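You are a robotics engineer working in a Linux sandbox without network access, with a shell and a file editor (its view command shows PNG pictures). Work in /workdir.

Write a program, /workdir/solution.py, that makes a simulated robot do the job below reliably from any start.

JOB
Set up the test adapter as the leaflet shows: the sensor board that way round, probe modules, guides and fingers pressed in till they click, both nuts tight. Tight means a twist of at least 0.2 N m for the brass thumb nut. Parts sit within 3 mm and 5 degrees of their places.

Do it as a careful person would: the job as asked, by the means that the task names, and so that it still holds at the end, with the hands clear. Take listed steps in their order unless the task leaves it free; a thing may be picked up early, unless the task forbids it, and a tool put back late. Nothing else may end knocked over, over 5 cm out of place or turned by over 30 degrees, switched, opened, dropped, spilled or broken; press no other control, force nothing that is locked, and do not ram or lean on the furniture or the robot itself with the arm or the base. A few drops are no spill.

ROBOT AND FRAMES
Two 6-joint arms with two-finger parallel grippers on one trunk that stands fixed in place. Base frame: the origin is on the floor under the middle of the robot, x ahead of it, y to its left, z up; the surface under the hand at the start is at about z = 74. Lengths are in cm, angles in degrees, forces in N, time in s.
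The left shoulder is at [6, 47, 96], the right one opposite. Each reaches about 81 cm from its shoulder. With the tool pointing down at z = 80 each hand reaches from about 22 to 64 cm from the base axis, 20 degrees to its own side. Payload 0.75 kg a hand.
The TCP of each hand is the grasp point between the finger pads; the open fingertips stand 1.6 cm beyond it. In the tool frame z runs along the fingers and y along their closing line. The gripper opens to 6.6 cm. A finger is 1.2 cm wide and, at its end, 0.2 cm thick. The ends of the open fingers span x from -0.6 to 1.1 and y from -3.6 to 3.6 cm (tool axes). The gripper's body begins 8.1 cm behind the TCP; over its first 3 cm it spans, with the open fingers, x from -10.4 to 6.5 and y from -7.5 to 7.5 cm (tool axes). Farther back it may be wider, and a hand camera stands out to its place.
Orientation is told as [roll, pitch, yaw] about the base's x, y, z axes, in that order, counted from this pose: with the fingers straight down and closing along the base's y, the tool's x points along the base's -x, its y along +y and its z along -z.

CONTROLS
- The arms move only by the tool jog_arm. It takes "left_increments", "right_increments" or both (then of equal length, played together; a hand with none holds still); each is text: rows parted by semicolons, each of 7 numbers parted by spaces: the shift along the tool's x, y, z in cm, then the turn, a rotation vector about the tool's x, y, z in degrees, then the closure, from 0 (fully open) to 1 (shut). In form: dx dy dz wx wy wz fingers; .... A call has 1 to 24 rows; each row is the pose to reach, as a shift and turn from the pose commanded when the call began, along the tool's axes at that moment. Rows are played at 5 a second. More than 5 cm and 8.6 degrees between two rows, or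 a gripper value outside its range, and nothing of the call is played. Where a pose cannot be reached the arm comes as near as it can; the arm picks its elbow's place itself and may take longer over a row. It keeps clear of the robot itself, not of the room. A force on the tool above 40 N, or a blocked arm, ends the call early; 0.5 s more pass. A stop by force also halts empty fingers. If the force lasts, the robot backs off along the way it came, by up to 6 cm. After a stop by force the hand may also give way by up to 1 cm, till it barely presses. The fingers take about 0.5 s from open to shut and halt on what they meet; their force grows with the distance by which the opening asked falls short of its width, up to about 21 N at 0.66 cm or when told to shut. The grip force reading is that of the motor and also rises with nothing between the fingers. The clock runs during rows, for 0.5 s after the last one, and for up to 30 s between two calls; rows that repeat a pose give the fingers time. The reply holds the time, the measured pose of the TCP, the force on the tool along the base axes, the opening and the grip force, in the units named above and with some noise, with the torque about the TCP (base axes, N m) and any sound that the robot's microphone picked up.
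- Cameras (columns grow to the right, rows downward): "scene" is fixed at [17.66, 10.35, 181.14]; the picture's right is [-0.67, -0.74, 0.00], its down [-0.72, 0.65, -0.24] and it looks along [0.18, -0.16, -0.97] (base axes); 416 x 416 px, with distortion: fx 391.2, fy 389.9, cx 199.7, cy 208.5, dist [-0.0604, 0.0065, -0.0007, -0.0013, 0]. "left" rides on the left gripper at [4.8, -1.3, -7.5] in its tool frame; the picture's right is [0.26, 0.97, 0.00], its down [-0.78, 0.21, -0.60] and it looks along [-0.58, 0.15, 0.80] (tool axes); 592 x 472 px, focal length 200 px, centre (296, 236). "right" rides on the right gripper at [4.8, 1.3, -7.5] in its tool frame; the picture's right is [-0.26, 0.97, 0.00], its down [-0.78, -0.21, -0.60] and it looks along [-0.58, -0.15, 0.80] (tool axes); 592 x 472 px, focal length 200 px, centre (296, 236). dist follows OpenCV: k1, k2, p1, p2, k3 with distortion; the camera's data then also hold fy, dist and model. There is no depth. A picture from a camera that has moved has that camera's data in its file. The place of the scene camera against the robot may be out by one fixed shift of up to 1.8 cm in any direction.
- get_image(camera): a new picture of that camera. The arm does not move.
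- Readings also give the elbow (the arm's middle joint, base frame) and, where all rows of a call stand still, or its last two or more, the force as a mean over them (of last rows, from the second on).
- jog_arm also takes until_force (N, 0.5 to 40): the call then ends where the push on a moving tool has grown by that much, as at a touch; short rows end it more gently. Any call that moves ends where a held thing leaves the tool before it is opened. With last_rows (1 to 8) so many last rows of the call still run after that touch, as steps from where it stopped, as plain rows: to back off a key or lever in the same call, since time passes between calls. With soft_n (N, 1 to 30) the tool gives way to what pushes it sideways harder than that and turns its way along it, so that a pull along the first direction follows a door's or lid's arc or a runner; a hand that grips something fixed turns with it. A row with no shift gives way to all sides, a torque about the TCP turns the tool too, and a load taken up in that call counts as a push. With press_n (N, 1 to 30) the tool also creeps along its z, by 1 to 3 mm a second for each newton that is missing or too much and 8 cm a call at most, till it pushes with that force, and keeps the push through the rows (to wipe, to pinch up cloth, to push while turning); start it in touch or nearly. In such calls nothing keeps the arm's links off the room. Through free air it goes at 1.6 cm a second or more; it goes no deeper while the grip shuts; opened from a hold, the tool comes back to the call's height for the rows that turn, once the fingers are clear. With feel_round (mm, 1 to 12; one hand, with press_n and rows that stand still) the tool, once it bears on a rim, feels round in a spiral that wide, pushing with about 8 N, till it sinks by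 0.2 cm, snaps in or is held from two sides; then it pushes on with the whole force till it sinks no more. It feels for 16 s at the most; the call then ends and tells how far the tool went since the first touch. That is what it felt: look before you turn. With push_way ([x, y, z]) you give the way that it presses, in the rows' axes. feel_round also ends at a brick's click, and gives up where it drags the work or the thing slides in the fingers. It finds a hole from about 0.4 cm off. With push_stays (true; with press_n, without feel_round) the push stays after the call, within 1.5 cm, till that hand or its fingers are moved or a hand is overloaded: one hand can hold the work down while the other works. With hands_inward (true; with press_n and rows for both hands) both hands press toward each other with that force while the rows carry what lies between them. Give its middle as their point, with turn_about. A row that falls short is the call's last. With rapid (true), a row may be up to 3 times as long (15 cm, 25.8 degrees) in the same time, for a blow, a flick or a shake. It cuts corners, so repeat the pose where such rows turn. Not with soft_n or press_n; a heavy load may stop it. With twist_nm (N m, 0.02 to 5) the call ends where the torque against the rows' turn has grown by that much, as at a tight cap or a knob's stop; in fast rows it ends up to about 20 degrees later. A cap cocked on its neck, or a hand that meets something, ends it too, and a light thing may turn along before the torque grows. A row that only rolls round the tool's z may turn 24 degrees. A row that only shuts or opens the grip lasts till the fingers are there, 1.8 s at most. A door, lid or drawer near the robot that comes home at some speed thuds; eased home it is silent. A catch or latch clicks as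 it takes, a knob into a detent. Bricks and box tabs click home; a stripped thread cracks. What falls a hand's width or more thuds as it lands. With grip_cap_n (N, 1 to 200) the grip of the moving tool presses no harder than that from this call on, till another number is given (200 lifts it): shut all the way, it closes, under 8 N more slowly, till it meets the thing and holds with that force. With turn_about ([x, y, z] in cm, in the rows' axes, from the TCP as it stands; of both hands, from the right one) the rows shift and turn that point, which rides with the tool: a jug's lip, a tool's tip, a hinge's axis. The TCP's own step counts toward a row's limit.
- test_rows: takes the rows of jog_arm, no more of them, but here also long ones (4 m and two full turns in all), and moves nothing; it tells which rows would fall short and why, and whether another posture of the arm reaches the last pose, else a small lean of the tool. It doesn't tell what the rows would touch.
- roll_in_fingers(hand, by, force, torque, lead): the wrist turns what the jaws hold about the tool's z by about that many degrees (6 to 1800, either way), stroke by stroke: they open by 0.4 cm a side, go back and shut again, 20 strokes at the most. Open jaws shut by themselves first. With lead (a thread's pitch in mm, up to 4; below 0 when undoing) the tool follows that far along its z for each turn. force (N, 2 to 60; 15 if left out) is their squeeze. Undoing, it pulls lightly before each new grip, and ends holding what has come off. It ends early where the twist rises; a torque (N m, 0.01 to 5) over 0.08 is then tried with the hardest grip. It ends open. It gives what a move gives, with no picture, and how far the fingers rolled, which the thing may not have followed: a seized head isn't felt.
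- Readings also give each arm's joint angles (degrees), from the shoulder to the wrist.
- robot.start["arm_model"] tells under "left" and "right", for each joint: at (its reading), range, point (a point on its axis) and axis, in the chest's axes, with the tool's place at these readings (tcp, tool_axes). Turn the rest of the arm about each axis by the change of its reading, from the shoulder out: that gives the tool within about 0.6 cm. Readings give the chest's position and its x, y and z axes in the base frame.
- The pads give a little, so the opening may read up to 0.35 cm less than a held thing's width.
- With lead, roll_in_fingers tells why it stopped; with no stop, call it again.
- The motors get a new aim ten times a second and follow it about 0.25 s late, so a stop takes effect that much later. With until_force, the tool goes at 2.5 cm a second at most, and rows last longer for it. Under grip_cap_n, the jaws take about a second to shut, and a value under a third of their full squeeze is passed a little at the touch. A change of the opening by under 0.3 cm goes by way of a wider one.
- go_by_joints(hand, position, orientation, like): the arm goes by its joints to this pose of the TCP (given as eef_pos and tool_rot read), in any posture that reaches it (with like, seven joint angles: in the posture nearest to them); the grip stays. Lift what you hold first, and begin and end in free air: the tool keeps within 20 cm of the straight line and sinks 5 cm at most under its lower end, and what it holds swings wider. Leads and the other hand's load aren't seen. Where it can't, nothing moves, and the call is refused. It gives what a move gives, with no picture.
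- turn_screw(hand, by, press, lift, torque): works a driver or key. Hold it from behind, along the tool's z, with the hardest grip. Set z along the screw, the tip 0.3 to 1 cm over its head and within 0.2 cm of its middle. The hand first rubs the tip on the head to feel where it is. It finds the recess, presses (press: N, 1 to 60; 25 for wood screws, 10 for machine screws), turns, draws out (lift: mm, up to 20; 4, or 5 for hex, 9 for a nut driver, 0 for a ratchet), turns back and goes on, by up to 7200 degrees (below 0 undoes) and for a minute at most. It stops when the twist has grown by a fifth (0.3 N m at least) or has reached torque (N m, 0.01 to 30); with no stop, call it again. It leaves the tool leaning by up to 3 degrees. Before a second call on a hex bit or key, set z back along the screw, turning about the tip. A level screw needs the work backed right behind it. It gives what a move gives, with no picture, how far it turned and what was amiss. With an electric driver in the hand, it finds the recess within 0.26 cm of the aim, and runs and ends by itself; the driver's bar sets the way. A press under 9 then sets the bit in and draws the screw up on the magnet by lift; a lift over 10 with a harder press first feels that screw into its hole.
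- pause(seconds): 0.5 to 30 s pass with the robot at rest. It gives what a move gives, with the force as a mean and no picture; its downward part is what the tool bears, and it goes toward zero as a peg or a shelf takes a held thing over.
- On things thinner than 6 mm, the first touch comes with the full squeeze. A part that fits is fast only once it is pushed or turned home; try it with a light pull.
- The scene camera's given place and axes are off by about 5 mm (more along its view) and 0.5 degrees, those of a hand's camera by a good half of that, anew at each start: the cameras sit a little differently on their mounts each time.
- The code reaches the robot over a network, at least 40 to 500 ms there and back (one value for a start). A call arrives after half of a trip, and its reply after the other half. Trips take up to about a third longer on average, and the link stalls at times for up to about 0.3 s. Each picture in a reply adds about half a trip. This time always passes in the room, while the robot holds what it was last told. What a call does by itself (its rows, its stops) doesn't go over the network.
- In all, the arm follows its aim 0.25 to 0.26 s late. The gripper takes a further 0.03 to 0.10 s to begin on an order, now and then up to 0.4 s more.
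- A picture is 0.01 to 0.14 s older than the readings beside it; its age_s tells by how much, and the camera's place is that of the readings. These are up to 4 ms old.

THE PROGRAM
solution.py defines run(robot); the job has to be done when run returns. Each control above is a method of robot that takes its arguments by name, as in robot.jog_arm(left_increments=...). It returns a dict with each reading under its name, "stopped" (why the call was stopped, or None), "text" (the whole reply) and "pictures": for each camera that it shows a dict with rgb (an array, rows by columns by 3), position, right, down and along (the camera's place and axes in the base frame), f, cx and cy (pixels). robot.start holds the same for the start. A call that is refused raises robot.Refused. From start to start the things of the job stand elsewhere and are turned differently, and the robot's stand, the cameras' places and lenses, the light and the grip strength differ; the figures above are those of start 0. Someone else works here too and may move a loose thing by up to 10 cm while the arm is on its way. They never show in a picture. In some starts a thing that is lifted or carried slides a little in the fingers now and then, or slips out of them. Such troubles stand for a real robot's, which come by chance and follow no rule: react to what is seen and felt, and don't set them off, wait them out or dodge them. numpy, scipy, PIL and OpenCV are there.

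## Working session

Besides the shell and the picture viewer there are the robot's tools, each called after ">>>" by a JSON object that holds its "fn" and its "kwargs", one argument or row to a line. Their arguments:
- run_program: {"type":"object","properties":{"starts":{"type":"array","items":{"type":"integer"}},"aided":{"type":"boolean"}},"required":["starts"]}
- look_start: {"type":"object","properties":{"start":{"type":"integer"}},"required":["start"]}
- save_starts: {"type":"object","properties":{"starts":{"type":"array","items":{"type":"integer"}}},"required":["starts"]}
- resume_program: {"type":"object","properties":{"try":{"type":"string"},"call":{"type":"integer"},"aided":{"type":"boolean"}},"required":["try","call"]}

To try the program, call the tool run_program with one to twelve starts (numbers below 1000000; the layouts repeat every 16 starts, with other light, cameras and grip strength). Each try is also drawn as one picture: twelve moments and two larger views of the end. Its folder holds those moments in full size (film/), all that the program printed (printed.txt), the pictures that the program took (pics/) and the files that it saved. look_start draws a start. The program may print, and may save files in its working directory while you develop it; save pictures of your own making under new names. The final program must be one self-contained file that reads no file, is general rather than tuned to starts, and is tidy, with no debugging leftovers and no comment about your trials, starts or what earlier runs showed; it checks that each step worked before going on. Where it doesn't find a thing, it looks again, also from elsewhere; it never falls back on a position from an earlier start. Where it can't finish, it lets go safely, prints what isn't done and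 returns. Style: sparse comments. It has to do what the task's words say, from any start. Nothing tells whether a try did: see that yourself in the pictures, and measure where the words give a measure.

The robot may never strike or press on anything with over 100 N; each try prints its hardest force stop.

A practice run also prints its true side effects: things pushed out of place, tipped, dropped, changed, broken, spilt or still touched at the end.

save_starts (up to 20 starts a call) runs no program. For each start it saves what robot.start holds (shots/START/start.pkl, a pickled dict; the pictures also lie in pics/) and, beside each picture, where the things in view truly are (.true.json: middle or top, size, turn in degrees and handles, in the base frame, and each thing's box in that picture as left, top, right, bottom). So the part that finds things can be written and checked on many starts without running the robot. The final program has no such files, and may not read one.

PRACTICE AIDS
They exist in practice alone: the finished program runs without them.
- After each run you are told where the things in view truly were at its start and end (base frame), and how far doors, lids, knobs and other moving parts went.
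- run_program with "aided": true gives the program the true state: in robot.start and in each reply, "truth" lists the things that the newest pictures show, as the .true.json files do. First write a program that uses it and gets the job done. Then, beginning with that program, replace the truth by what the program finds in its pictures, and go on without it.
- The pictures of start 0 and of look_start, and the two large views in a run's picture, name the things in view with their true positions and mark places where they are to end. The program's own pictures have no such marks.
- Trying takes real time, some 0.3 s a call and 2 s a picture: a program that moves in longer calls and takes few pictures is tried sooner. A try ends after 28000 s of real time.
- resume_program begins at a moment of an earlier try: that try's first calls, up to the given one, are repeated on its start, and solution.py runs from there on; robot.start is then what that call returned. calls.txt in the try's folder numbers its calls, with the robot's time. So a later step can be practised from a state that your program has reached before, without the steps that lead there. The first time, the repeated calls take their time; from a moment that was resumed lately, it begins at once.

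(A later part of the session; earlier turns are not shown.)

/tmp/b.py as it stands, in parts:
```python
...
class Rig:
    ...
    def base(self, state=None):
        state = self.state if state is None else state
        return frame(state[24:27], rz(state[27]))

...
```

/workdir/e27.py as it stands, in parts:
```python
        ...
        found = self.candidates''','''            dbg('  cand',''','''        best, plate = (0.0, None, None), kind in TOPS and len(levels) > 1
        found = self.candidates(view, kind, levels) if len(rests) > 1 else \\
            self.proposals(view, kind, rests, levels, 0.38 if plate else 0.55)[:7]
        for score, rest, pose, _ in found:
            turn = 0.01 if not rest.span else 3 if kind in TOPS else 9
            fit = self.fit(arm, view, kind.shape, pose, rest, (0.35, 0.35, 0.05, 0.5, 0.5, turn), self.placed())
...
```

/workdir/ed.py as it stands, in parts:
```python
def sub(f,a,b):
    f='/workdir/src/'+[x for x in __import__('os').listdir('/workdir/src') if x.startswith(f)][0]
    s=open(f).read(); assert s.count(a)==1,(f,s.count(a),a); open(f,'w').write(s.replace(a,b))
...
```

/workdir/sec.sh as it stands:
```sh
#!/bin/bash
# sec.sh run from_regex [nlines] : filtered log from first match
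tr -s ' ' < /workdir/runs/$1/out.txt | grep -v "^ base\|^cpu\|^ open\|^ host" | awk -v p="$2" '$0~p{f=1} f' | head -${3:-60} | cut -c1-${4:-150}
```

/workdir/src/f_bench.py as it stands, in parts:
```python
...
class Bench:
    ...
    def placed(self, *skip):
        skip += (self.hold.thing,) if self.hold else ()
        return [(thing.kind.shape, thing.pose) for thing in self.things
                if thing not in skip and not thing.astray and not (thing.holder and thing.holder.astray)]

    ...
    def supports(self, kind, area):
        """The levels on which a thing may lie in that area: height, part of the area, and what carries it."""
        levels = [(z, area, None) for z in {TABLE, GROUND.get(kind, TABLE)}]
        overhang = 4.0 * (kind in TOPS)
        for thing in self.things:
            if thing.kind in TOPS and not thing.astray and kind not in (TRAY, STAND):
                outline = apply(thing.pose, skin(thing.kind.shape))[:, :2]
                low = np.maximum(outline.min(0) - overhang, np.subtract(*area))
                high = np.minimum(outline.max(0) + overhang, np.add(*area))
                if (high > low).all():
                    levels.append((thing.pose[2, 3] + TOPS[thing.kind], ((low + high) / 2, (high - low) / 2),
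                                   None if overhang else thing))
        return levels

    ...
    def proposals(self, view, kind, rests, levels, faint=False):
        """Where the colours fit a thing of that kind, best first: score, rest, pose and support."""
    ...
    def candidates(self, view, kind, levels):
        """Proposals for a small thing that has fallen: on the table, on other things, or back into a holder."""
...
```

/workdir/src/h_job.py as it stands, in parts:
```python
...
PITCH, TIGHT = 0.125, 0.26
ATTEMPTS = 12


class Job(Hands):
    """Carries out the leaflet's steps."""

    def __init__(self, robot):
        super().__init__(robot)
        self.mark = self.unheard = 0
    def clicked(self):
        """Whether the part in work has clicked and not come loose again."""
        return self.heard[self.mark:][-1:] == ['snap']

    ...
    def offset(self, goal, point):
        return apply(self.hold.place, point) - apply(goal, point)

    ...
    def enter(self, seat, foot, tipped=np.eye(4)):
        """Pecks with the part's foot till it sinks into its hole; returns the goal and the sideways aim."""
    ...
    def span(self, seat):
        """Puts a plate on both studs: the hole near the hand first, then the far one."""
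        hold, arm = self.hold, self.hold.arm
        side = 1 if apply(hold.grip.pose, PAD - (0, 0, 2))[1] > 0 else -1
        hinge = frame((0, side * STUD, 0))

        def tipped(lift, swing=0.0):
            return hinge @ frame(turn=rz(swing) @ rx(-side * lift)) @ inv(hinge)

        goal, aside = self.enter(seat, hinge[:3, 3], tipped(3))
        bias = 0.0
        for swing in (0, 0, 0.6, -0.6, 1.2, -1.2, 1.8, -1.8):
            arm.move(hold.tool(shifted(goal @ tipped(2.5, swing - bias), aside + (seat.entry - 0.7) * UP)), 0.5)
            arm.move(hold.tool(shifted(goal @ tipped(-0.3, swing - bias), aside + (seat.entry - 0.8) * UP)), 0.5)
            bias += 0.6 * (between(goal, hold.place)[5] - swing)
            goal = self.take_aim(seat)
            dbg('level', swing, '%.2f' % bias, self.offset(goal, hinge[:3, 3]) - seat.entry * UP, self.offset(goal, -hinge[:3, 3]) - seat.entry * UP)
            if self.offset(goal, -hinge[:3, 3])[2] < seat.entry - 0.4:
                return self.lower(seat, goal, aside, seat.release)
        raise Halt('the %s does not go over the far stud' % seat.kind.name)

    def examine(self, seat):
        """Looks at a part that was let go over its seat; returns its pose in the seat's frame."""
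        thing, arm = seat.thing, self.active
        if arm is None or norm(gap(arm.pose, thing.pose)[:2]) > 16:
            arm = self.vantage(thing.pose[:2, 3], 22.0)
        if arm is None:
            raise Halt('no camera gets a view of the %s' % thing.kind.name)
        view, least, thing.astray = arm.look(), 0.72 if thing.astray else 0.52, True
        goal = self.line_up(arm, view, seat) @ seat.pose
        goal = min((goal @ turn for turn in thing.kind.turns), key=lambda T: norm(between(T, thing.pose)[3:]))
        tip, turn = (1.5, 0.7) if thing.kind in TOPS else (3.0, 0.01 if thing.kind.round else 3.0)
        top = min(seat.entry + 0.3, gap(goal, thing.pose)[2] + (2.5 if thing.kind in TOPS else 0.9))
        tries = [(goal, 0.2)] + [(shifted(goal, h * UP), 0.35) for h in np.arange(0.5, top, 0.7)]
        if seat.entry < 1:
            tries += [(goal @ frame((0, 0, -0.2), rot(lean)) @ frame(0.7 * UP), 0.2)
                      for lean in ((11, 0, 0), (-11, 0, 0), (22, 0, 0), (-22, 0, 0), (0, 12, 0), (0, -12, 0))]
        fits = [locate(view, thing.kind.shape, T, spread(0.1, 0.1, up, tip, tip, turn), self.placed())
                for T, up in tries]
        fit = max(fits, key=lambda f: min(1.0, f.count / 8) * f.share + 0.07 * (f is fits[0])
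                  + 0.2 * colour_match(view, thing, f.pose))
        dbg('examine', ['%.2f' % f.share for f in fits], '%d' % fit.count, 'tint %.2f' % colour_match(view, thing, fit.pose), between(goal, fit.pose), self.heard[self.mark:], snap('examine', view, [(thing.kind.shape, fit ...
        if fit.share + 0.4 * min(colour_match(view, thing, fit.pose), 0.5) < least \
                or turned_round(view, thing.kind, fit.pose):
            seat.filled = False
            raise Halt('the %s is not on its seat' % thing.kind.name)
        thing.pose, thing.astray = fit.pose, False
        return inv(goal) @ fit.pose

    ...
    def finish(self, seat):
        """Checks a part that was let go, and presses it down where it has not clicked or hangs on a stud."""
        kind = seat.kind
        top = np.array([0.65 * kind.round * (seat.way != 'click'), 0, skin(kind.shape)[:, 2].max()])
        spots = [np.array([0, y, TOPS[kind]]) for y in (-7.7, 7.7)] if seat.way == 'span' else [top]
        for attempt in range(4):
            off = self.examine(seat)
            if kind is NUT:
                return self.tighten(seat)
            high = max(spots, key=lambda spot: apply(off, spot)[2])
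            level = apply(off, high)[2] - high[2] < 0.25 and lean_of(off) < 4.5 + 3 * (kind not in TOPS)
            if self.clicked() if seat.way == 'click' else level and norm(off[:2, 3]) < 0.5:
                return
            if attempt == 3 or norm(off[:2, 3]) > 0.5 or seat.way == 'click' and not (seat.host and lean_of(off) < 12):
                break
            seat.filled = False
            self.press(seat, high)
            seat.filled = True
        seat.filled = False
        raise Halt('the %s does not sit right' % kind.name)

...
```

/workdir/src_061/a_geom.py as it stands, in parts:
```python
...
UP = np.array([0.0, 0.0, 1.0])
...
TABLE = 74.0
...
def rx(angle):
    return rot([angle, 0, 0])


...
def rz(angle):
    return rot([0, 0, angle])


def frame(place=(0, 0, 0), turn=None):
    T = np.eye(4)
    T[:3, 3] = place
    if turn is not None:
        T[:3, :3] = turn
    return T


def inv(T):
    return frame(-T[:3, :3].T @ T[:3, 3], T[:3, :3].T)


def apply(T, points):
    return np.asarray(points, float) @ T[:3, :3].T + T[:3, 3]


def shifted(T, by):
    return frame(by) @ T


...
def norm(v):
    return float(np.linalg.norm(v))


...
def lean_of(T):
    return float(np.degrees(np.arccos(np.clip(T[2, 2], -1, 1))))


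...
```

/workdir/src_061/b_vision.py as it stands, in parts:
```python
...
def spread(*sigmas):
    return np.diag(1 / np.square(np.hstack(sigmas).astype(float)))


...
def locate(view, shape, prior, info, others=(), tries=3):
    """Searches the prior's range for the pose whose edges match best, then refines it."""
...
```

```bash
cd /workdir; cat src/g_hands.py; cat harness.py
```

```text
# ------------------------------------------------------- picking and carrying

class Hold:
    """A planned or made grip on a thing; pose is the thing's in the tool's frame, and goal where it is to go.

    With a rest, the goal is a place on the table on the way; without, it is the seat in the base plate's frame.
    """

    def __init__(self, arm, thing, grip, source, goal, rest=None):
        self.arm, self.thing, self.grip, self.source, self.goal, self.rest = arm, thing, grip, source, goal, rest
        self.pose, self.width, self.rough = inv(grip.pose), grip.width, grip.rough
        self.anchor, self.turned, self.tries = None, 0.0, 0

    @property
    def place(self):
        return self.arm.pose @ self.pose

    @property
    def empty(self):
        return self.arm.width < 0.2

    def mistrust(self):
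        """Notes that the thing hangs in some unknown way, and so has to go back to the table."""
        self.rough, self.goal, self.rest, self.width = True, None, self.thing.rest, self.arm.width + 0.2

    def tool(self, T):
        return T @ inv(self.pose)


class Hands(Bench):
    """Chooses grips, picks things up and puts them down."""

    def stances(self, thing, pose, grips, spare, rise, pivot=0.0):
        """For each arm and grip that suit the thing at that pose: the cost, the tool's pose and no rest."""
        room = Room(self.placed(thing) + [(thing.kind.shape, pose)])
        found = {(arm, grip): stance(arm, thing.kind.turns[:1 if grip.rough else None], pose, grip, room, spare, rise,
                                     pivot=pivot)
                 for arm in self.arms for grip in grips}
        return {key: (cost + key[1].cost, T, None) for key, (cost, T) in found.items() if T is not None}

    def cheapest(self, thing, pose, ends, bound=np.inf):
        """Of the grips that suit the end of a move, the best for the thing at that pose too: its cost and the move."""
        room, best = Room(self.placed(thing) + [(thing.kind.shape, pose)]), (bound, None)
        for (arm, grip), (cost, there, rest) in sorted(ends.items(), key=lambda item: item[1][0]):
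            if cost < best[0]:
                more, here = stance(arm, thing.kind.turns, pose, grip, room, 1.2, 4, best[0] - cost)
                if here is not None:
                    best = cost + more, Hold(arm, thing, grip, here, there @ inv(grip.level.pose), rest)
        return best if best[1] else (np.inf, None)

    def free_places(self, thing, rest):
        """Poses on the bare mat, well clear of the other things."""
        room, poses = Room(self.placed(thing)), []
        outline = apply(rest.pose, skin(thing.kind.shape)[::7]) * [1, 1, 0]
        outline = np.vstack([outline + step for step in corners((-1.5, 1.5), (-1.5, 1.5), (0,))])
        places = corners(np.arange(29, 52, 4.4), np.arange(-30, 31, 5), (TABLE,))
        for place in [place for place in places if all(norm(place[:2] - bad) > 3 for bad in self.shunned)]:
            for yaw in range(0, max(rest.span, 1), 30):
                level = frame(place, rz(yaw))
                ground = apply(level, outline)
                if ground[:, 0].min() > 23 and tint(self.scene, 'mat', ground[None])[0] > 0.9 \
                        and room.distance(thing.kind.shape, level @ rest.pose) > 3.5:
                    poses.append(level @ rest.pose)
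        return poses

    def relay(self, thing, onward, bounds):
        """Ends of moves on the table, for the arms and grips in bounds, from which the onward moves can be made.

        onward holds the ends of these for each way to lie; an end has to cost less than its bound.
        """
        ends, bounds, base = {}, dict(bounds), self.rig.base()
        for rest in [rest for rest in onward if rest.steady and onward[rest] and bounds]:
            for pose in self.free_places(thing, rest):
                more = 0.02 * (norm(gap(pose, thing.pose)[:2]) + norm(gap(pose, base)[:2]))
                more += self.cheapest(thing, pose, onward[rest], max(bounds.values()) - more)[0]
                room = Room(self.placed(thing) + [(thing.kind.shape, pose)])
                for (arm, grip), bound in bounds.items():
                    left = bound - more - grip.cost
                    if left > 0:
                        cost, T = stance(arm, thing.kind.turns, pose, grip.level, room, 1.2, 4, left)
                        if T is not None:
                            ends[arm, grip] = more + grip.cost + cost, T, rest
                            bounds[arm, grip] = ends[arm, grip][0] - 0.1
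            if ends:
                break
        return ends

    def salvage(self, thing):
        """A move by any grip, for a thing that lies awkwardly; it has no goal yet."""
        found = self.stances(thing, thing.pose, rough_grips(thing.kind.shape, thing.rest), 0.6, 4)
        if not found:
            thing.astray = True
            self.misses.append((thing.rest, thing.pose))
            raise Halt('no grip gets at the %s' % thing.kind.name)
        (arm, grip), (_, T, _) = min(found.items(), key=lambda item: item[1][0] + 0.3 * item[0][1].width)
        dbg('salvage', arm.side, grip.heading, grip.tilt, grip.width)
        return Hold(arm, thing, grip, T, None, thing.rest)

    def plan(self, thing, seat):
        """The next move of a thing: to its seat, or else to a place on the table from which it can go on."""
        if thing.fumbles > 1 and thing.holder is None and thing.kind not in TOPS:
            return self.salvage(thing)
        base, rests = self.rig.base(), thing.kind.rests
        goal = base @ shifted(seat.pose, seat.release * UP)

        def at_seat(rest):
            return self.stances(thing, goal, [grip for grip in rest.grips if not grip.cant], 0.3,
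                                seat.entry + 2 - seat.release, 5.0 * (seat.way == 'click'))

        cost, hold = self.cheapest(thing, thing.pose, at_seat(thing.rest))
        dbg('plan', thing.kind.name, 'direct %.2f' % cost, hold and (hold.arm.side, hold.grip.heading, hold.grip.tilt))
        if hold:
            hold.goal = shifted(inv(base) @ hold.goal, -seat.release * UP)
        if cost < 4.3:
            return hold
        bound, onward = np.clip(cost - 2.5, 4.3, 25), {rest: at_seat(rest) for rest in rests}
        if not any(onward.values()):
            raise Halt('no hand gets to the seat of the %s' % thing.kind.name)
        starts = {key: bound - start[0] + key[1].cost
                  for key, start in self.stances(thing, thing.pose, thing.rest.grips, 1.2, 4).items()}
        hold = self.cheapest(thing, thing.pose, self.relay(thing, onward, starts))[1] or hold
        for rest in [rest for rest in [thing.rest] + rests[1:2] if rest.steady and starts]:
            if hold is None:
                ends = self.relay(thing, onward, {(arm, grip): 16 for arm in self.arms for grip in rest.grips})
                hold = self.cheapest(thing, thing.pose, self.relay(thing, {rest: ends}, starts))[1]
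        if hold is None:
            return self.salvage(thing)
        dbg(hold.rest and say('  staged', rests.index(hold.rest), hold.arm.side, hold.grip.heading, hold.grip.tilt, hold.grip.cant, hold.goal[:3, 3], '%.0f' % yaw_of(hold.goal @ inv(hold.rest.pose))))
        return hold

    def opening(self, arm, T, widths, margin):
        """The widest of these openings at which the fingers have room."""
        room, widths = Room(self.placed()), np.minimum(widths, OPEN)
        clear = np.array([room.clearance(arm.side, T, width)[0] for width in widths])
        return widths[clear >= min(margin, clear[0] - 0.03)].max()

    def pick(self, hold, lift):
        arm, thing, grip = hold.arm, hold.thing, hold.grip
        own, T = inv(thing.pose) @ hold.source, hold.source
        width = self.opening(arm, T, grip.width + np.array([1.2, 1.7, 2.2]) - 0.6 * grip.rough, 0.4)
        thing.fumbles += 1
        self.widen(arm, width)
        for _ in range(2):
            self.go(arm, shifted(T, 4 * UP))
            if not grip.rough:
                self.sight(arm, thing)
            T, before = thing.pose @ own, T
            if norm(gap(before, T)[:2]) < 0.9:
                break
        if strain(arm, T) == np.inf or min(Room(self.placed()).clearance(arm.side, T, width - 0.2)) < -0.25:
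            raise Halt('the %s needs another grip' % thing.kind.name)
        arm.slide(arm.hover(T, PAD, 1.8, 0.16))
        arm.fingers(0, 4)
        dbg('grip', '%.2f of %.2f' % (arm.width, grip.width), gap(T, arm.pose))
        if grip.rough and arm.width > 0.3:
            hold.mistrust()
        if not -0.38 < arm.width - hold.width < 0.25:
            thing.astray = arm.width < 0.5 or thing.holder is None
            self.misses.append((thing.rest, thing.pose))
            arm.fingers(width)
            raise Halt('the grip on the %s went wrong' % thing.kind.name)
        hold.pose = shifted(inv(grip.pose), (apply(inv(arm.pose) @ T, PAD) - PAD) * [1, 0, 1])
        self.hold, thing.holder, thing.fumbles = hold, None, 0
        arm.move(shifted(arm.pose, lift * UP), 1.5)
        if self.inspect(arm.look()) < (0.25 if thing.kind in TOPS or thing.kind is GUIDE else 0.42):
            hold.mistrust()

    def inspect(self, view):
        """Measures how the thing has slid and pivoted between the pads; returns how well that was seen."""
        hold, pad = self.hold, frame(PAD)
        if hold.empty:
            raise Halt('the %s has left the fingers' % hold.thing.kind.name)
        if hold.rough:
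            return 1.0
        if hold.arm.width < hold.width - 0.9:
            hold.mistrust()
            raise Halt('the %s has slid round in the fingers' % hold.thing.kind.name)
        own = hold.grip.pose @ pad
        step = between(pad, hold.pose @ own) * [1, 0, 1, 0, 1, 0]
        step[:3] = step[:3] if hold.anchor is None else hold.anchor
        prior = nudge(pad, step) @ inv(own)

        def measure(slide, pivot, twist=0.25):
            cov = np.linalg.inv(carried(spread(slide, 0.03, slide, twist, pivot, twist), inv(pad) @ prior))
            cov[4:, 4:] += np.diag([(hold.grip.cant / 2) ** 2, 4.0 * hold.grip.cornered])
            return locate(view, hold.thing.kind.shape, hold.arm.pose @ prior, np.linalg.inv(cov), self.placed())

        fit = first = measure(*((0.14, 1.5) if hold.anchor is None else (0.06, 4.0)))
        for play in ((0.4, 10.0), (0.25, 15.0, 6.0), (0.5, 30.0)):
            other = measure(*play)
            fit = other if other.share > fit.share + 0.1 and other.count > fit.count else fit
            if fit.share > 0.62:
                break
        hold.pose = inv(hold.arm.pose) @ fit.pose
        step = between(pad, hold.pose @ own)
        hold.turned = norm(step[3:])
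        if fit is not first or hold.anchor is None:
            hold.anchor = step[:3] * [1, 0, 1]
        dbg('  held %.2f %.2f n %d' % (first.share, fit.share, fit.count), step, hold.arm.width, snap('held', view, [(hold.thing.kind.shape, fit.pose)]))
        return fit.share

    def let_go(self, pose):
        """Opens the fingers as far as there is room and draws the hand back; the thing is then at that pose."""
        hold, arm = self.hold, self.hold.arm
        width = self.opening(arm, arm.pose, hold.width + np.array([0.5, 0.8, 1.1, 1.4]), 0.15)
        arm.fingers(width)
        dbg('  release %.2f %.2f' % (width, arm.width))
        if arm.width > width + 0.15:
            arm.fingers(arm.width + 0.4)
        hold.thing.pose, hold.thing.rest, self.hold = pose, hold.rest or hold.thing.kind.rests[0], None
        away = shifted(arm.pose, 2 * UP - 2 * arm.pose[:3, 2])
        try:
            arm.move(away, 1.5)
        except Halt:  # the robot may halt as the fingers lose touch with the thing
            arm.move(away, 1.5)

    def put_down(self):
        """Sets the held thing on the table: level, or as it hangs if it has turned too far in the fingers."""
        hold, arm = self.hold, self.hold.arm

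        def on_table():
            planned, T = hold.goal @ hold.grip.level.pose, hold.tool(hold.goal)
            if hold.grip.cant or strain(arm, T) > strain(arm, planned) + 3 or norm(gap(planned, T)[3:]) > 15:
                T = planned
            lowest = apply(T, np.vstack([TIP_CORNERS, apply(hold.pose, skin(hold.thing.kind.shape))]))[:, 2].min()
            return shifted(T, (TABLE - lowest) * UP)

        try:
            self.go(arm, shifted(on_table(), 2.5 * UP))
            self.inspect(arm.look())
            arm.slide(arm.hover(on_table(), PAD, 0.8, 0.4) + 0.12)
        except Halt:
            if hold.goal is not None and not hold.empty:
                self.shunned.append(hold.goal[:2, 3])
                hold.goal = None
            raise
        dbg('put', gap(arm.pose, on_table()), arm.reply[arm.side + '_ft_force'])
        askew = norm(gap(hold.goal, hold.place)[3:5]) > 20 + abs(hold.grip.cant)
        hold.thing.astray = askew or hold.rough or not hold.rest.steady
        self.let_go(shifted(hold.goal, (hold.place - hold.goal)[:3, 3] * [1, 1, 0]))

    def set_aside(self):
        """Puts the held thing on the table, where the hand can get at it again with ease."""
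        hold, room = self.hold, Room(self.placed())
        handy, kind = sided(hold.arm.side, frame((38, -14, TABLE))), hold.thing.kind
        for rest in [hold.rest] if hold.rough else sorted(kind.rests, key=lambda rest: not rest.steady):
            for pose in sorted(self.free_places(hold.thing, rest), key=lambda T: norm(gap(T, handy)[:2])):
                T = stance(hold.arm, kind.turns, pose, hold.grip.level, room, 1.2, 4, 2.5, 10.0)[1]
                if T is not None:
                    hold.goal, hold.rest = T @ inv(hold.grip.level.pose), rest
                    return self.put_down()
        raise Halt('there is no room for the %s' % kind.name)

    def recover(self):
        """Brings the hand into free air after a mishap; what it has lost or has to give up is then astray."""
        arm, hold = self.active, self.hold
        if arm is None:
            return
        arm.take(self.robot.pause(seconds=1.0))
        if hold and hold.empty:
            hold.thing.pose, hold.thing.astray, self.hold = hold.place, True, None
        if hold is None and arm.closure == 1 and arm.width > 0.4:
            arm.fingers(arm.width + 1)
        on_stud = self.hold and norm(hold.place[:2, 3] - self.rig.base()[:2, 3]) < 11
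        rise = self.rig.base()[2, 3] + STUD_TOP + hold.thing.kind.foot + 1.2 - hold.place[2, 3] if on_stud else 0
        try:
            arm.move(shifted(arm.pose, np.clip(max(rise, 83 - arm.pose[2, 3]), 1.5, 11) * UP), 1.2)
        except Halt:
            if self.hold is None:
                raise
            hold.thing.astray = True
            self.let_go(hold.place)
        if self.hold:
            self.inspect(arm.look())
import glob,pickle,time,builtins,sys,traceback,os
def dbg(*a): pass
for _f in sorted(glob.glob('/workdir/src/*.py')): exec(compile(open(_f).read(),_f,'exec'))
np.set_printoptions(precision=2,suppress=True,linewidth=190)
class Spy:
    def __init__(s,robot):
        s.robot=robot; s.truth=None; s.seen={}; s.start=robot.start; s.Refused=robot.Refused; s.n=0; s.f=open('log.pkl','wb'); s.t=robot.start.get('t',0)
        pickle.dump(('start',{},dict(robot.start)),s.f)
    def __getattr__(s,name):
        fn=getattr(s.robot,name)
        def call(**kw):
            try: r=fn(**kw)
            except s.Refused as e:
                pickle.dump((name,kw,{'refused':str(e)}),s.f); say('REFUSED',name,str(e)[:200]); raise
            s.n+=1; s.t=r.get('t',s.t); s.truth=r.get('truth') or s.truth; s.seen.update({(t['name'],tuple(t['centre'])):t for t in r.get('truth') or []}); pickle.dump((name,kw,dict(r)),s.f); s.f.flush()
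            extra=[l for l in r['text'].split('\n') if l and 'joints allow' not in l and 'stops so far' not in l and not l.startswith(('t:','left_','right_','chest','truth','{')) and name!='get_image']
            if extra or r['stopped']: say('   <<',s.n,name,r['stopped'],' | '.join(extra)[:260])
            return r
        return call
_out=None
def say(*a):
    global _out
    if _out is None: _out=open('out.txt','w')
    print(*a,file=_out); _out.flush()
_k=[0]
def snap(tag,view,items=(),others=()):
    loc=sys._getframe(1).f_locals
    if tag in('sight','held','examine','nut'):
        th=loc['hold'].thing if tag=='held' else loc.get('main') or loc.get('thing') or loc['nut']
        with open('obs.log','ab') as f: pickle.dump((loc['self'].robot.n,tag,th.kind.name,view.pose.copy(),items[0][1].copy(),np.packbits(view.free),loc['self'].active.pose),f)
    im=cv2.resize(view.rgb[:,:,::-1],None,fx=2,fy=2,interpolation=cv2.INTER_CUBIC)
    for k,(shape,T) in enumerate(items):
        if not (shape.lines or shape.rings): continue
        p,t,w=visible_edges(view,shape,T,others,pitch=4)
        for u in (view.project(apply(T,p))+0.5)*2-0.5:
            cv2.circle(im,(int(round(u[0]*16)),int(round(u[1]*16))),12,[(255,0,255),(0,255,255),(0,0,255),(255,255,0)][k%4],-1,cv2.LINE_AA,4)
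    os.makedirs('s',exist_ok=True); cv2.imwrite('s/%03d_%s.jpg'%(_k[0],tag),im); _k[0]+=1
    return '#%d'%(_k[0]-1)
def grasp(tip,heading,tilt,spin=0):
    R=leaning(heading,tilt,spin); return frame(np.array(tip,float)-R@TIP,R)
class _P(pickle.Pickler):
    def persistent_id(s,o): return 'robot' if isinstance(o,Spy) else None
class _U(pickle.Unpickler):
    def persistent_load(s,p): return s.robot
    def find_class(s,m,n): return globals()[n] if n in globals() and isinstance(globals()[n],type) and not m.startswith('numpy') else super().find_class(m,n)
import types
_mod=types.ModuleType('devsol'); sys.modules['devsol']=_mod
def save(robot,tag,state):
    for k,v in list(globals().items()):
        if isinstance(v,type) and v.__module__ in ('builtins',globals().get('__name__'),'devsol') and k==v.__name__ and k not in dir(builtins): v.__module__='devsol'; setattr(_mod,k,v)
    with open('ck_%s.pkl'%tag,'wb') as f: _P(f).dump(state)
    say('CHECKPOINT',tag,'call',robot.n,'t',robot.t)
def load(robot,run,tag):
    u=_U(open('/workdir/runs/%s/ck_%s.pkl'%(run,tag),'rb')); u.robot=robot; return u.load()
def dbg(*a):
    a=[x for x in a if x is not None and x is not False]
    if a: say(*a)
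def drive(robot,upto=99,resume=None,skip=(),go_on=False):
    """dev run: survey + seats, with a checkpoint after each"""
    robot=Spy(robot); t0=time.time()
    try:
        if resume:
            job,seats=load(robot,*resume); fresh=sum(leaflet_steps(),[])
            for s,f in zip(seats,fresh): s.__dict__.update({k:v for k,v in f.__dict__.items() if k not in('thing','filled')})
            job.__dict__.setdefault('misses',[]); job.__dict__.setdefault('shunned',[]); job.__dict__.setdefault('unheard',0)
            for a in job.arms: a.take(robot.start if 'left_width' in robot.start else robot.pause(seconds=.5))
        else:
            job,seats=Job(robot),sum(leaflet_steps(),[]); job.survey(); audit(robot,job); save(robot,'survey',(job,seats))
        for k,seat in enumerate(seats[:upto]):
            if k in skip or seat.thing and seat.thing.done: continue
            try: job.install(seat)
            except Halt as e:
                if not (go_on and seat.way=='click' and seat.kind is not GUIDE): raise
                say('STOPPED',e); job.withdraw()
            job.secure(seats); save(robot,'s%d'%k,(job,seats)); say('cpu %.0f wall %.0f'%(time.process_time(),time.time()-t0))
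    except Halt as e: say('STOPPED',e); print('STOPPED',e)
    job.withdraw(); say('END calls',robot.n)
def _pid(s,o):
    if isinstance(o,Spy): return 'robot'
    if isinstance(o,Kind): return 'K'+o.name
    if isinstance(o,Rest):
        for k in _kinds().values():
            if o in k.rests: return 'R%d%s'%(k.rests.index(o),k.name)
def _kinds(): return {k.name:k for k in globals().values() if isinstance(k,Kind)}
_P.persistent_id=_pid
_U.persistent_load=lambda s,p: s.robot if p=='robot' else _kinds()[p[1:]] if p[0]=='K' else _kinds()[p[2:]].rests[int(p[1])]
View.__getstate__=lambda s:{k:v for k,v in s.__dict__.items() if k not in('field','tones','shades','light')}
_NAMES={'guide':'board guide','short sleeve':'short black','tall sleeve':'tall silver','nut':'thumb nut','white finger':'white pressure','orange finger':'orange pressure','carrier':'board carrier','bar':'bridge bar'}
def truth(robot,kind):
    T=[t for t in getattr(robot,'truth',None) or [] if _NAMES.get(kind.name,kind.name) in t['name']]
    return 'TRUE '+' '.join('%s y%.0f t%s'%(t['centre'],t.get('yaw',0),t.get('tilt')) for t in T) if T else None
def dropping(p,seed,kinds=None):
    """dev: lets parts fall out of the fingers somewhere on their first carry"""
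    rng=np.random.default_rng(seed); go=Bench.go; seen=set()
    def patched(self,arm,T):
        h=self.hold
        if h and h.arm is arm and id(h.thing) not in seen:
            seen.add(id(h.thing))
            if rng.random()<(.8 if h.thing.kind in TOPS else .12 if "module" in h.thing.kind.name else p) and (kinds is None or h.thing.kind in kinds):
                def follow(path,width=None):
                    del arm.follow
                    k=int(rng.random()*len(path)); arm.follow(path[:k+1]); say('DROP',h.thing.kind.name,'at',h.place[:3,3])
                    arm.fingers(arm.width+.8,4); arm.fingers(0,4); raise Halt('dropped on purpose')
                arm.follow=follow
        return go(self,arm,T)
    Bench.go=patched
def audit(robot,job):
    T={}
    for t in (robot.start.get('truth') or []): T[t['name'],tuple(t['centre'])]=t
    for t in getattr(robot,'seen',{}).values(): T[t['name'],tuple(t['centre'])]=t
    out=[]
    for th in job.things:
        c=[np.array(t['centre']) for t in T.values() if _NAMES.get(th.kind.name,th.kind.name) in t['name']]
        if c: out.append('%s %.1f'%(th.kind.name[:5],min(norm((p-apply(th.pose,skin(th.kind.shape).mean(0)*[0,0,1]))[:2]) for p in c)))
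    say('AUDIT',len(job.things),', '.join(out))
TIP=np.array([0.25,0,1.68])
def dropping_lift(ps,seed):
    """dev: lets parts fall out of the fingers while they are first lifted"""
    rng=np.random.default_rng(seed); pick=Hands.pick; seen=set()
    def patched(self,hold,lift):
        arm=hold.arm; name=hold.thing.kind.name
        if id(hold.thing) not in seen and rng.random()<next(p for k,p in ps.items() if k in name):
            def move(T,pace=2.5):
                del arm.move
                h=rng.uniform(0.15,1.1); h=min(h,1)*lift
                arm.move(shifted(arm.pose,h*UP),pace); say('DROP',name,'at',hold.place[:3,3],'lift %.1f'%h)
                arm.fingers(arm.width+.6,4); arm.move(T,pace); arm.fingers(0,4); raise Halt('dropped on purpose')
            arm.move=move
        seen.add(id(hold.thing))
        try: return pick(self,hold,lift)
        finally: arm.__dict__.pop('move',None)
    Hands.pick=patched
Thing.searches=0
def dropping_plates(seed,times=2):
    """dev: lets plates fall out of the fingers somewhere on their carries"""
    rng=np.random.default_rng(seed); go=Bench.go; count={}; last=[None]
    def patched(self,arm,T):
        h=self.hold
        if h and h.arm is arm and h is not last[0] and h.thing.kind in TOPS:
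            last[0]=h; n=count.get(h.thing.kind,0)
            if n<times and rng.random()<(.95,.4)[n>0]:
                count[h.thing.kind]=n+1
                def follow(path,width=None):
                    del arm.follow
                    k=int(rng.random()*len(path)); arm.follow(path[:k+1]); say('DROP',h.thing.kind.name,'at',h.place[:3,3])
                    arm.fingers(arm.width+.8,4); arm.fingers(0,4); raise Halt('dropped on purpose')
                arm.follow=follow
        return go(self,arm,T)
    Bench.go=patched
```

```bash
cd /workdir; for s in 433 434 438; do echo "######## $s"; ./sec.sh 062_start$s "===== carrier" 400 200 | grep -v "cand \|^go \|CHECK" | head -75; done
```

```text
######## 433
===== carrier [0. 0. 1.8] attempt 0 call 135
plan carrier direct 2.82 ('left', 0, 39)
sight carrier share 0.75 n 154 tint 0.94 [ 0.06 0.01 -0.07 0.01 -0.02 -0.56] #67
 hover [ 0.08 -0.03 1.98] slant 0.12 3.0
grip 4.93 of 5.04 [ 0.22 -0.05 -0.07 -0.2 -0.38 -0.02]
 held 0.80 0.80 n 131 [-0.29 0.01 0.15 -0.05 -0.29 -0.19] 4.93 #68
DROP carrier at [58.68 -4.95 87. ]
HALT dropped on purpose
===== carrier [0. 0. 1.8] attempt 1 call 150
examine ['0.36', '0.20', '0.20', '0.30', '0.31', '0.32', '0.32', '0.72', '0.74', '0.22', '0.24'] 152 tint 0.85 [-0.01 -0.03 4.92 -8.03 0. 0.22] [] #69
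press right 1.09 30 19
examine ['0.19', '0.19', '0.29', '0.26', '0.33', '0.47', '0.47', '0.55', '0.56', '0.48', '0.43'] 149 tint 0.81 [-0.01 0.02 4.9 -6.01 0.24 0.36] [] #70
 hover [ 0.04 -0.15 0.68] slant 0.00 2.9
 hover [-0.1 0.08 0.74] slant 0.00 3.8
 touch [ 0.21 0.06 0.5 0.62 -0.66 0.21] [4.6, 4.4, 11.2]
 bear 4 0 [ 0.02 -0. 0.01] [-8.1, -5.2, 6.1]
 bear 7 0 [ 0.05 0. -0.02] [8.0, 3.5, 14.4]
 bear 10 0 [ 0.05 0. -0.02] [-1.9, -0.4, 12.9]
examine ['0.21', '0.25', '0.31', '0.32', '0.30', '0.32', '0.32', '0.33', '0.53', '0.45', '0.44'] 132 tint 0.71 [ 0.07 0.1 5.33 -6.04 0.6 1.59] [] #71
press right 0.09 30 19
examine ['0.18', '0.19', '0.24', '0.24', '0.29', '0.30', '0.30', '0.31', '0.47', '0.38', '0.39'] 122 tint 0.67 [ 0.04 0.12 5.37 -5.61 1.18 1.74] [] #72
 hover [-0.09 0.06 0.56] slant 0.00 2.1
 touch [-0.02 0.09 0.12 -0.16 0.01 0.02] [-0.1, 1.6, 3.3]
 bear 4 0 [ 0.05 0.02 -0.04] [-10.1, -6.6, 5.3]
 bear 7 0 [ 0.05 0.03 -0.06] [-7.8, -4.8, 8.2]
 bear 10 0 [ 0.04 0.02 -0.08] [-2.4, -1.4, 11.2]
examine ['0.21', '0.21', '0.31', '0.26', '0.31', '0.32', '0.33', '0.33', '0.48', '0.44', '0.39'] 120 tint 0.72 [ 0.04 0.13 5.44 -5.35 0.66 1.79] [] #73
press right 0.09 30 19
examine ['0.17', '0.19', '0.25', '0.27', '0.31', '0.31', '0.32', '0.30', '0.45', '0.37', '0.36'] 122 tint 0.63 [-0.06 0.18 5.76 -2.92 -0.08 2.61] [] #74
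 hover [-0.12 0.07 0.6 ] slant 0.00 2.0
 hover [ 0.13 -0.06 0.61] slant 0.00 2.4
 hover [-0.06 -0.06 0.52] slant 0.00 1.8
 touch [-0.09 -0.04 0.12 0.19 0.11 0.31] [1.6, 1.7, 3.0]
 bear 4 0 [-0. -0.01 -0.04] [0.6, 0.0, 6.9]
 bear 7 0 [ 0. -0.01 -0.05] [-2.2, -1.7, 9.9]
 bear 10 0 [ 0.04 -0.04 -0.08] [-6.2, -3.3, 12.2]
examine ['0.22', '0.21', '0.23', '0.27', '0.28', '0.32', '0.32', '0.31', '0.48', '0.47', '0.45'] 118 tint 0.73 [ 0.02 0.12 5.44 -5.44 1.48 1.8 ] [] #75
HALT the carrier does not sit right
===== carrier [0. 0. 1.8] attempt 2 call 200
plan carrier direct 0.94 ('right', 0, 27)
sight carrier share 0.72 n 161 tint 0.79 [ 0.08 -0.03 -0.4 -3.65 3.6 -1.24] #76
 hover [-0.23 0.02 1.19] slant 0.00 1.3
 hover [-0.06 0.04 1.6 ] slant 0.00 2.3
grip 4.94 of 5.04 [-0.04 -0.01 -0.2 -0.3 0.18 0.22]
 held 0.32 0.63 n 118 [-0.15 -0.01 0.1 7.2 -4.22 -0.47] 4.96 #77
DROP carrier at [58.56 -4.84 83.78]
HALT dropped on purpose
===== carrier [0. 0. 1.8] attempt 3 call 216
examine ['0.20', '0.30', '0.30', '0.31', '0.38', '0.44', '0.44', '0.41', '0.69', '0.42', '0.38'] 161 tint 0.75 [-0.22 0.03 5.05 -9.09 -3.18 -0.91] [] #78
press right 0.09 30 19
examine ['0.19', '0.18', '0.28', '0.39', '0.41', '0.44', '0.45', '0.46', '0.47', '0.41', '0.40'] 120 tint 0.71 [-0.06 -0.03 4.44 -2.87 -0.56 0.67] [] #79
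examine ['0.29', '0.31', '0.29', '0.49', '0.50', '0.51', '0.50', '0.48', '0.50', '0.54', '0.38'] 135 tint 0.80 [-0.31 0.12 5.26 -6.74 -1.4 -0.43] [] #80
press right 0.09 30 19
examine ['0.18', '0.19', '0.31', '0.38', '0.41', '0.44', '0.45', '0.45', '0.46', '0.38', '0.40'] 121 tint 0.73 [-0.07 -0.04 4.45 -2.72 -0.49 0.66] [] #81
examine ['0.30', '0.31', '0.29', '0.47', '0.49', '0.52', '0.51', '0.49', '0.49', '0.54', '0.42'] 122 tint 0.98 [ 0.14 0.09 3.67 -2.04 -0.35 0.04] [] #82
press right 0.67 -15 27
examine ['0.21', '0.27', '0.27', '0.27', '0.28', '0.23', '0.32', '0.37', '0.40', '0.39'] 73 tint 0.29 [ 0.03 0.22 5.83 0.61 -0.86 0.21] [] #83
HALT the carrier is not on its seat
===== carrier [0. 0. 1.8] attempt 4 call 234
 spot 1.34 (0, array([72.39, 0.96, 75.65])) #84 TRUE [58.2, -4.0, 83.6] y88 t10
 spot 1.33 (0, array([77.71, 0.54, 77.46])) #85 TRUE [58.2, -4.0, 83.6] y88 t10
 spot 1.16 (0, array([63.61, 2.19, 77.1 ])) #86 TRUE [58.2, -4.0, 83.6] y88 t10
 spot 1.12 (0, array([63.3 , 0.12, 77.7 ])) #87 TRUE [58.2, -4.0, 83.6] y88 t10
 spot 1.27 (0, array([76.04, 5.57, 76.94])) #88 TRUE [58.2, -4.0, 83.6] y88 t10
 spot 1.45 (0, array([79.16, 2.69, 75.33])) #89 TRUE [58.2, -4.0, 83.6] y88 t10
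 spot 1.48 (0, array([73.03, -5.4 , 74.98])) #90 TRUE [58.2, -4.0, 83.6] y88 t10
 spot 1.40 (0, array([71.57, -6.59, 75.01])) #91 TRUE [58.2, -4.0, 83.6] y88 t10
 spot 1.80 (0, array([70.95, -6.64, 74.66])) #92 TRUE [58.2, -4.0, 83.6] y88 t10
plan carrier direct inf
HALT no grip gets at the carrier
===== carrier [0. 0. 1.8] attempt 5 call 263
 spot 1.25 (0, array([78.02, 3.76, 76.79])) #93 TRUE [58.2, -4.0, 83.6] y88 t10
 spot 1.37 (0, array([78.66, 4.58, 77.34])) #94 TRUE [58.2, -4.0, 83.6] y88 t10
 spot 1.39 (0, array([70.52, 3.11, 75.6 ])) #95 TRUE [58.2, -4.0, 83.6] y88 t10
 spot 1.37 (0, array([72.45, -0.01, 74.56])) #96 TRUE [58.2, -4.0, 83.6] y88 t10
######## 434
===== carrier [0. 0. 1.8] attempt 0 call 84
plan carrier direct 2.38 ('left', 0, 39)
sight carrier share 0.77 n 175 tint 0.93 [ 0.32 -1.19 0.08 0.08 0.11 -3.52] #21
sight carrier share 0.79 n 166 tint 0.94 [-0.02 -0.04 0.01 0.1 0.05 -0.12] #22
 hover [ 0.08 -0.01 1.84] slant 0.13 2.0
grip 4.91 of 5.04 [ 0.05 0.07 -0.17 0.12 -0.24 0.04]
 held 0.78 0.78 n 129 [-0.2 0. -0. -0.07 0.12 -0.13] 4.91 #23
DROP carrier at [58.94 -3.97 87.89]
HALT dropped on purpose
===== carrier [0. 0. 1.8] attempt 1 call 101
examine ['0.13', '0.31', '0.33', '0.33', '0.32', '0.37', '0.37', '0.67', '0.65', '0.25', '0.28'] 114 tint 0.78 [ 0.07 0.04 4.72 -7.22 0.39 0.19] [] #24
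press right 1.12 30 19
examine ['0.20', '0.21', '0.29', '0.26', '0.27', '0.42', '0.47', '0.48', '0.48', '0.40', '0.40'] 122 tint 0.65 [ 0.01 -0.07 4.73 -4.77 1.74 1.08] [] #25
 hover [0.02 0.03 1.05] slant 0.00 0.2
 touch [ 0.25 0.07 0.95 0.52 -1.34 0.13] [12.2, 7.5, 6.2]
 bear 4 0 [ 0.02 -0.01 0.01] [-1.7, -2.6, 7.4]
 bear 7 0 [ 0.05 -0. -0.01] [-8.9, -5.2, 9.8]
 bear 10 0 [ 0.04 -0.01 -0.04] [0.0, -1.5, 12.8]
examine ['0.21', '0.23', '0.25', '0.29', '0.30', '0.33', '0.32', '0.32', '0.53', '0.36', '0.37'] 130 tint 0.75 [ 0.03 0.18 5.14 -7.04 2.12 0.95] [] #26
press right 0.19 30 23
examine ['0.20', '0.19', '0.27', '0.25', '0.25', '0.29', '0.30', '0.31', '0.35', '0.34', '0.31'] 78 tint 0.64 [ 0.06 0.07 4.48 -4.46 0.44 0.07] [] #27
HALT the carrier is not on its seat
===== carrier [0. 0. 1.8] attempt 2 call 122
 spot 1.37 (0, array([72.95, 0.58, 75.32])) #28 TRUE [58.6, -4.0, 83.6] y90 t11
 spot 1.78 (0, array([71.39, -3. , 76.34])) #29 TRUE [58.6, -4.0, 83.6] y90 t11
plan carrier direct inf
HALT no grip gets at the carrier
===== carrier [0. 0. 1.8] attempt 3 call 130
 spot 1.23 (0, array([80.86, 10.34, 77.09])) #30 TRUE [58.6, -4.0, 83.6] y90 t11
 spot 1.18 (0, array([82.62, 8.54, 75.56])) #31 TRUE [58.6, -4.0, 83.6] y90 t11
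 spot 1.35 (0, array([73.97, 1.67, 75.04])) #32 TRUE [58.6, -4.0, 83.6] y90 t11
 spot 1.45 (0, array([74.78, 0.94, 76.72])) #33 TRUE [58.6, -4.0, 83.6] y90 t11
 spot 1.46 (0, array([81.57, -7.42, 76.55])) #34 TRUE [58.6, -4.0, 83.6] y90 t11
 spot 1.44 (0, array([82.25, -8.86, 74.91])) #35 TRUE [58.6, -4.0, 83.6] y90 t11
 spot 1.34 (0, array([82.55, 4.5 , 76.29])) #36 TRUE [58.6, -4.0, 83.6] y90 t11
 spot 1.39 (0, array([80.92, 1.95, 77.17])) #37 TRUE [58.6, -4.0, 83.6] y90 t11
 spot 1.74 (0, array([82.71, -9.5 , 74.57])) #38 TRUE [58.6, -4.0, 83.6] y90 t11
plan carrier direct inf
HALT no grip gets at the carrier
===== carrier [0. 0. 1.8] attempt 4 call 167
 spot 1.39 (0, array([77.48, 0.61, 75.78])) #39 TRUE [58.6, -4.0, 83.6] y90 t11
 spot 1.28 (0, array([77.23, -0.98, 75.78])) #40 TRUE [58.6, -4.0, 83.6] y90 t11
 spot 1.48 (0, array([82.29, -8.95, 75.35])) #41 TRUE [58.6, -4.0, 83.6] y90 t11
 spot 1.27 (0, array([ 80.6 , -10.33, 79.47])) #42 TRUE [58.6, -4.0, 83.6] y90 t11
 spot 1.97 (0, array([ 73.53, -19.69, 76.13])) #43 TRUE [58.6, -4.0, 83.6] y90 t11
plan carrier direct inf
HALT no grip gets at the carrier
===== carrier [0. 0. 1.8] attempt 5 call 184
 spot 1.46 (0, array([74.45, -8.89, 75.8 ])) #44 TRUE [58.6, -4.0, 83.6] y90 t11
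 spot 1.22 (0, array([77.91, -9.13, 76.17])) #45 TRUE [58.6, -4.0, 83.6] y90 t11
 spot 1.27 (0, array([ 79.3 , -13.79, 76.97])) #46 TRUE [58.6, -4.0, 83.6] y90 t11
 spot 1.27 (0, array([ 79.39, -10.84, 77.36])) #47 TRUE [58.6, -4.0, 83.6] y90 t11
 spot 1.47 (0, array([ 73.55, -18.75, 76.14])) #48 TRUE [58.6, -4.0, 83.6] y90 t11
 spot 1.52 (0, array([ 74.5 , -19.25, 74.32])) #49 TRUE [58.6, -4.0, 83.6] y90 t11
plan carrier direct inf
HALT no grip gets at the carrier
===== carrier [0. 0. 1.8] attempt 6 call 204
 spot 1.64 (0, array([ 82.21, -14.29, 74.59])) #50 TRUE [58.6, -4.0, 83.6] y90 t11
plan carrier direct inf
HALT no grip gets at the carrier
STOPPED the carrier could not be fitted
END calls 212
######## 438
===== carrier [0. 0. 1.8] attempt 0 call 83
plan carrier direct 2.86 ('left', 0, 43)
sight carrier share 0.74 n 165 tint 0.96 [-0. 0.61 0.1 -0.13 -0.08 3.31] #23
 hover [-0.02 -0.05 1.98] slant 0.21 2.8
grip 4.92 of 5.04 [-0.01 0.05 0.06 -0.15 -0.38 0.09]
 held 0.70 0.70 n 122 [-0.01 0. 0.12 -0.15 1.13 0.13] 4.92 #24
DROP carrier at [55.98 1.31 86.55]
HALT dropped on purpose
===== carrier [0. 0. 1.8] attempt 1 call 95
 spot 1.98 (0, array([45.86, 1.51, 75.78])) #25 TRUE [46.1, 1.4, 75.2] y-97 t174
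plan carrier direct 1.94 ('right', 0, 19)
sight carrier share 0.72 n 182 tint 0.99 [ 0.02 0.16 -0.06 -0.46 -0.27 -0.13] #26
 hover [-0.07 0.1 1.98] slant 0.10 2.4
grip 4.92 of 5.04 [ 0.08 -0. -0.11 0.22 -0.39 -0.03]
 held 0.72 0.72 n 121 [-0.02 0.01 -0.07 0.13 0.12 -0.1 ] 4.92 #27
DROP carrier at [58.4 -4.16 86.69]
HALT dropped on purpose
===== carrier [0. 0. 1.8] attempt 2 call 114
examine ['0.18', '0.18', '0.29', '0.28', '0.29', '0.37', '0.45', '0.45', '0.46', '0.23', '0.25'] 99 tint 0.71 [-0.4 0.09 4.62 0.16 -3.61 0.62] [] #28
HALT the carrier is not on its seat
===== carrier [0. 0. 1.8] attempt 3 call 117
 spot 1.49 (0, array([ 72.13, -17.71, 76.17])) #29 TRUE [57.9, -4.3, 83.4] y-86 t169
 spot 1.71 (0, array([ 74.76, -16.92, 76.14])) #30 TRUE [57.9, -4.3, 83.4] y-86 t169
plan carrier direct inf
HALT no grip gets at the carrier
===== carrier [0. 0. 1.8] attempt 4 call 125
 spot 1.41 (0, array([83.64, -8.85, 77.27])) #31 TRUE [57.9, -4.3, 83.4] y-86 t169
 spot 1.27 (0, array([81.89, -8.18, 79.71])) #32 TRUE [57.9, -4.3, 83.4] y-86 t169
 spot 1.33 (0, array([79.59, -7.02, 75.66])) #33 TRUE [57.9, -4.3, 83.4] y-86 t169
 spot 1.46 (0, array([83.59, -5.78, 77.34])) #34 TRUE [57.9, -4.3, 83.4] y-86 t169
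 spot 1.71 (0, array([ 75.73, -17.18, 74.86])) #35 TRUE [57.9, -4.3, 83.4] y-86 t169
plan carrier direct inf
HALT no grip gets at the carrier
===== carrier [0. 0. 1.8] attempt 5 call 142
 spot 1.66 (0, array([ 75.87, -16.96, 74.94])) #36 TRUE [57.9, -4.3, 83.4] y-86 t169
plan carrier direct inf
HALT no grip gets at the carrier
===== carrier [0. 0. 1.8] attempt 6 call 147
 spot 1.45 (0, array([84.55, -8.45, 76.11])) #37 TRUE [57.9, -4.3, 83.4] y-86 t169
 spot 1.33 (0, array([83.29, -5.74, 77.89])) #38 TRUE [57.9, -4.3, 83.4] y-86 t169
 spot 1.27 (0, array([ 82.14, -20.05, 75.88])) #39 TRUE [57.9, -4.3, 83.4] y-86 t169
 spot 1.34 (0, array([ 84.33, -18.2 , 77.81])) #40 TRUE [57.9, -4.3, 83.4] y-86 t169
 spot 1.54 (0, array([ 76.66, -16.51, 74.56])) #41 TRUE [57.9, -4.3, 83.4] y-86 t169
 spot 1.51 (0, array([ 76.72, -16.93, 74.56])) #42 TRUE [57.9, -4.3, 83.4] y-86 t169
plan carrier direct inf
HALT no grip gets at the carrier
STOPPED the carrier could not be fitted
END calls 170
```

```bash
cd /workdir; cp -r src src_062; cat > e29.py <<'E'
from ed import *
sub('f_','''        levels = [(z, area, None) for z in {TABLE, GROUND.get(kind, TABLE)}]
        overhang = 4.0 * (kind in TOPS)
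        for thing in self.things:
''','''        levels = [(z, area, None) for z in {TABLE, GROUND.get(kind, TABLE)}]
        overhang = 4.0 * (kind in TOPS)
        for thing in self.things:
''')
sub('f_','''        found = self.candidates(view, kind, levels) if len(rests) > 1 else \\
            self.proposals(view, kind, rests, levels, plate)[:7]
        for score, rest, pose, _ in found:
''','''        if len(rests) > 1:
            found = self.candidates(view, kind, levels)
        else:  # farther back than the base plate, the leaflet would pass for a fallen plate
            found = [option for option in self.proposals(view, kind, rests, levels, plate)
                     if not plate or gap(self.rig.base(), option[2])[0] < 6.5][:7]
        for score, rest, pose, _ in found:
''')
sub('h_','''        fits = [locate(view, thing.kind.shape, T, spread(0.1, 0.1, up, tip, tip, turn), self.placed())
                for T, up in tries]
''','''        fits = [locate(view, thing.kind.shape, T, spread(0.1, 0.1, up, tip, tip, turn), self.placed())
                for T, up in tries]
        if seat.way == 'span' and top > seat.entry - 2:
            perched = [shifted(goal, seat.entry * UP) @ hinged(side, rx(side * lean))
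                       for side in (-1, 1) for lean in (6, 11)]
            fits += [locate(view, thing.kind.shape, T, spread(0.4, 0.2, 0.25, 2, 3, 1.5), self.placed())
                     for T in perched]
''')
sub('h_','''        hinge = frame((0, side * STUD, 0))

        def tipped(lift, swing=0.0):
            return hinge @ frame(turn=rz(swing) @ rx(-side * lift)) @ inv(hinge)

        goal, aside = self.enter(seat, hinge[:3, 3], tipped(3))
''','''        near = np.array([0, side * STUD, 0])

        def tipped(lift, swing=0.0):
            return hinged(side, rz(swing) @ rx(-side * lift))

        goal, aside = self.enter(seat, near, tipped(3))
''')
sub('h_',"self.offset(goal, hinge[:3, 3]) - seat.entry * UP, self.offset(goal, -hinge[:3, 3]) - seat.entry * UP)","self.offset(goal, near) - seat.entry * UP, self.offset(goal, -near) - seat.entry * UP)")
sub('h_',"if self.offset(goal, -hinge[:3, 3])[2] < seat.entry - 0.4:","if self.offset(goal, -near)[2] < seat.entry - 0.4:")
sub('h_','''ATTEMPTS = 12

''','''ATTEMPTS = 12


def hinged(side, turn):
    """A turn of a plate about its hole on that side."""
    return frame((0, side * STUD, 0), turn) @ frame((0, -side * STUD, 0))

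''')
sub('h_','''            level = apply(off, high)[2] - high[2] < 0.25 and lean_of(off) < 4.5 + 3 * (kind not in TOPS)
            if self.clicked() if seat.way == 'click' else level and norm(off[:2, 3]) < 0.5:
                return
            if attempt == 3 or norm(off[:2, 3]) > 0.5 or seat.way == 'click' and not (seat.host and lean_of(off) < 12):
                break
''','''            above, centred = apply(off, high)[2] - high[2], norm(off[:2, 3]) < 0.5
            level = above < 0.25 and lean_of(off) < 4.5 + 3 * (kind not in TOPS)
            if self.clicked() if seat.way == 'click' else level and centred:
                return
            perched = seat.way == 'span' and above > seat.entry - 0.8
            if attempt == 3 or perched or not centred or seat.way == 'click' and not (seat.host and lean_of(off) < 12):
                break
''')
E
python3 e29.py; grep -n "def gap" -A6 src/a_geom.py; grep -n "def frame" -A8 src/a_geom.py; grep -n "def locate" -B1 -A40 src/b_vision.py; ls runs/062_start433/*.pkl
```

```text
38:def frame(place=(0, 0, 0), turn=None):
39-    T = np.eye(4)
40-    T[:3, 3] = place
41-    if turn is not None:
42-        T[:3, :3] = turn
43-    return T
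44-
45-
46-def inv(T):
277-
278:def locate(view, shape, prior, info, others=(), tries=3):
279-    """Searches the prior's range for the pose whose edges match best, then refines it."""
280-    edges, rng = visible_edges(view, shape, prior, others, pitch=6.0), np.random.default_rng(1)
281-    if len(edges[0]) < 6:
282-        return Fit(prior, info, 0.0, 0)
283-    pick = rng.permutation(len(edges[0]))[:160]
284-    edges = [part[pick] for part in edges]
285-    points, root = edges[0], np.linalg.cholesky(np.linalg.inv(info))
286-
287-    def merit(z):
288-        steps = z @ root.T
289-        turns = Rotation.from_rotvec(steps[:, 3:], degrees=True).as_matrix()
290-        moved = points @ turns.transpose(0, 2, 1) + steps[:, None, :3]
291-        return edge_match(view, prior, edges, moved) - 0.004 * (z ** 2).sum(1)
292-
293-    z = np.vstack([np.zeros(6), rng.normal(size=(1500, 6))])
294-    z = z[np.argsort(-merit(z))[:24]]
295-    for width in (0.4, 0.3, 0.2, 0.12, 0.07):
296-        trial = z[:, None] + width * rng.normal(size=(len(z), 40, 6))
297-        trial[:, 0] = z
298-        scores = merit(trial.reshape(-1, 6)).reshape(len(z), -1)
299-        z = trial[np.arange(len(z)), scores.argmax(1)][np.argsort(-scores.max(1))]
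300-    starts = [prior]
301-    for candidate in z:
302-        T = nudge(prior, root @ candidate)
303-        gaps = [np.abs(view.project(apply(T, points)) - view.project(apply(S, points))).mean() for S in starts]
304-        if min(gaps) > 1.5 and len(starts) <= tries:
305-            starts.append(T)
306-    fits = [refine(view, shape, T, prior, info, others, (5, 3, 2, 2)) for T in starts]
307-    return max(fits, key=lambda f: f.share * min(1.0, f.count / max(g.count for g in fits) + 0.2 if f.count else 0)
308-               - 0.003 * between(prior, f.pose) @ info @ between(prior, f.pose))
runs/062_start433/ck_s6.pkl
runs/062_start433/ck_s7.pkl
runs/062_start433/ck_survey.pkl
runs/062_start433/log.pkl
```

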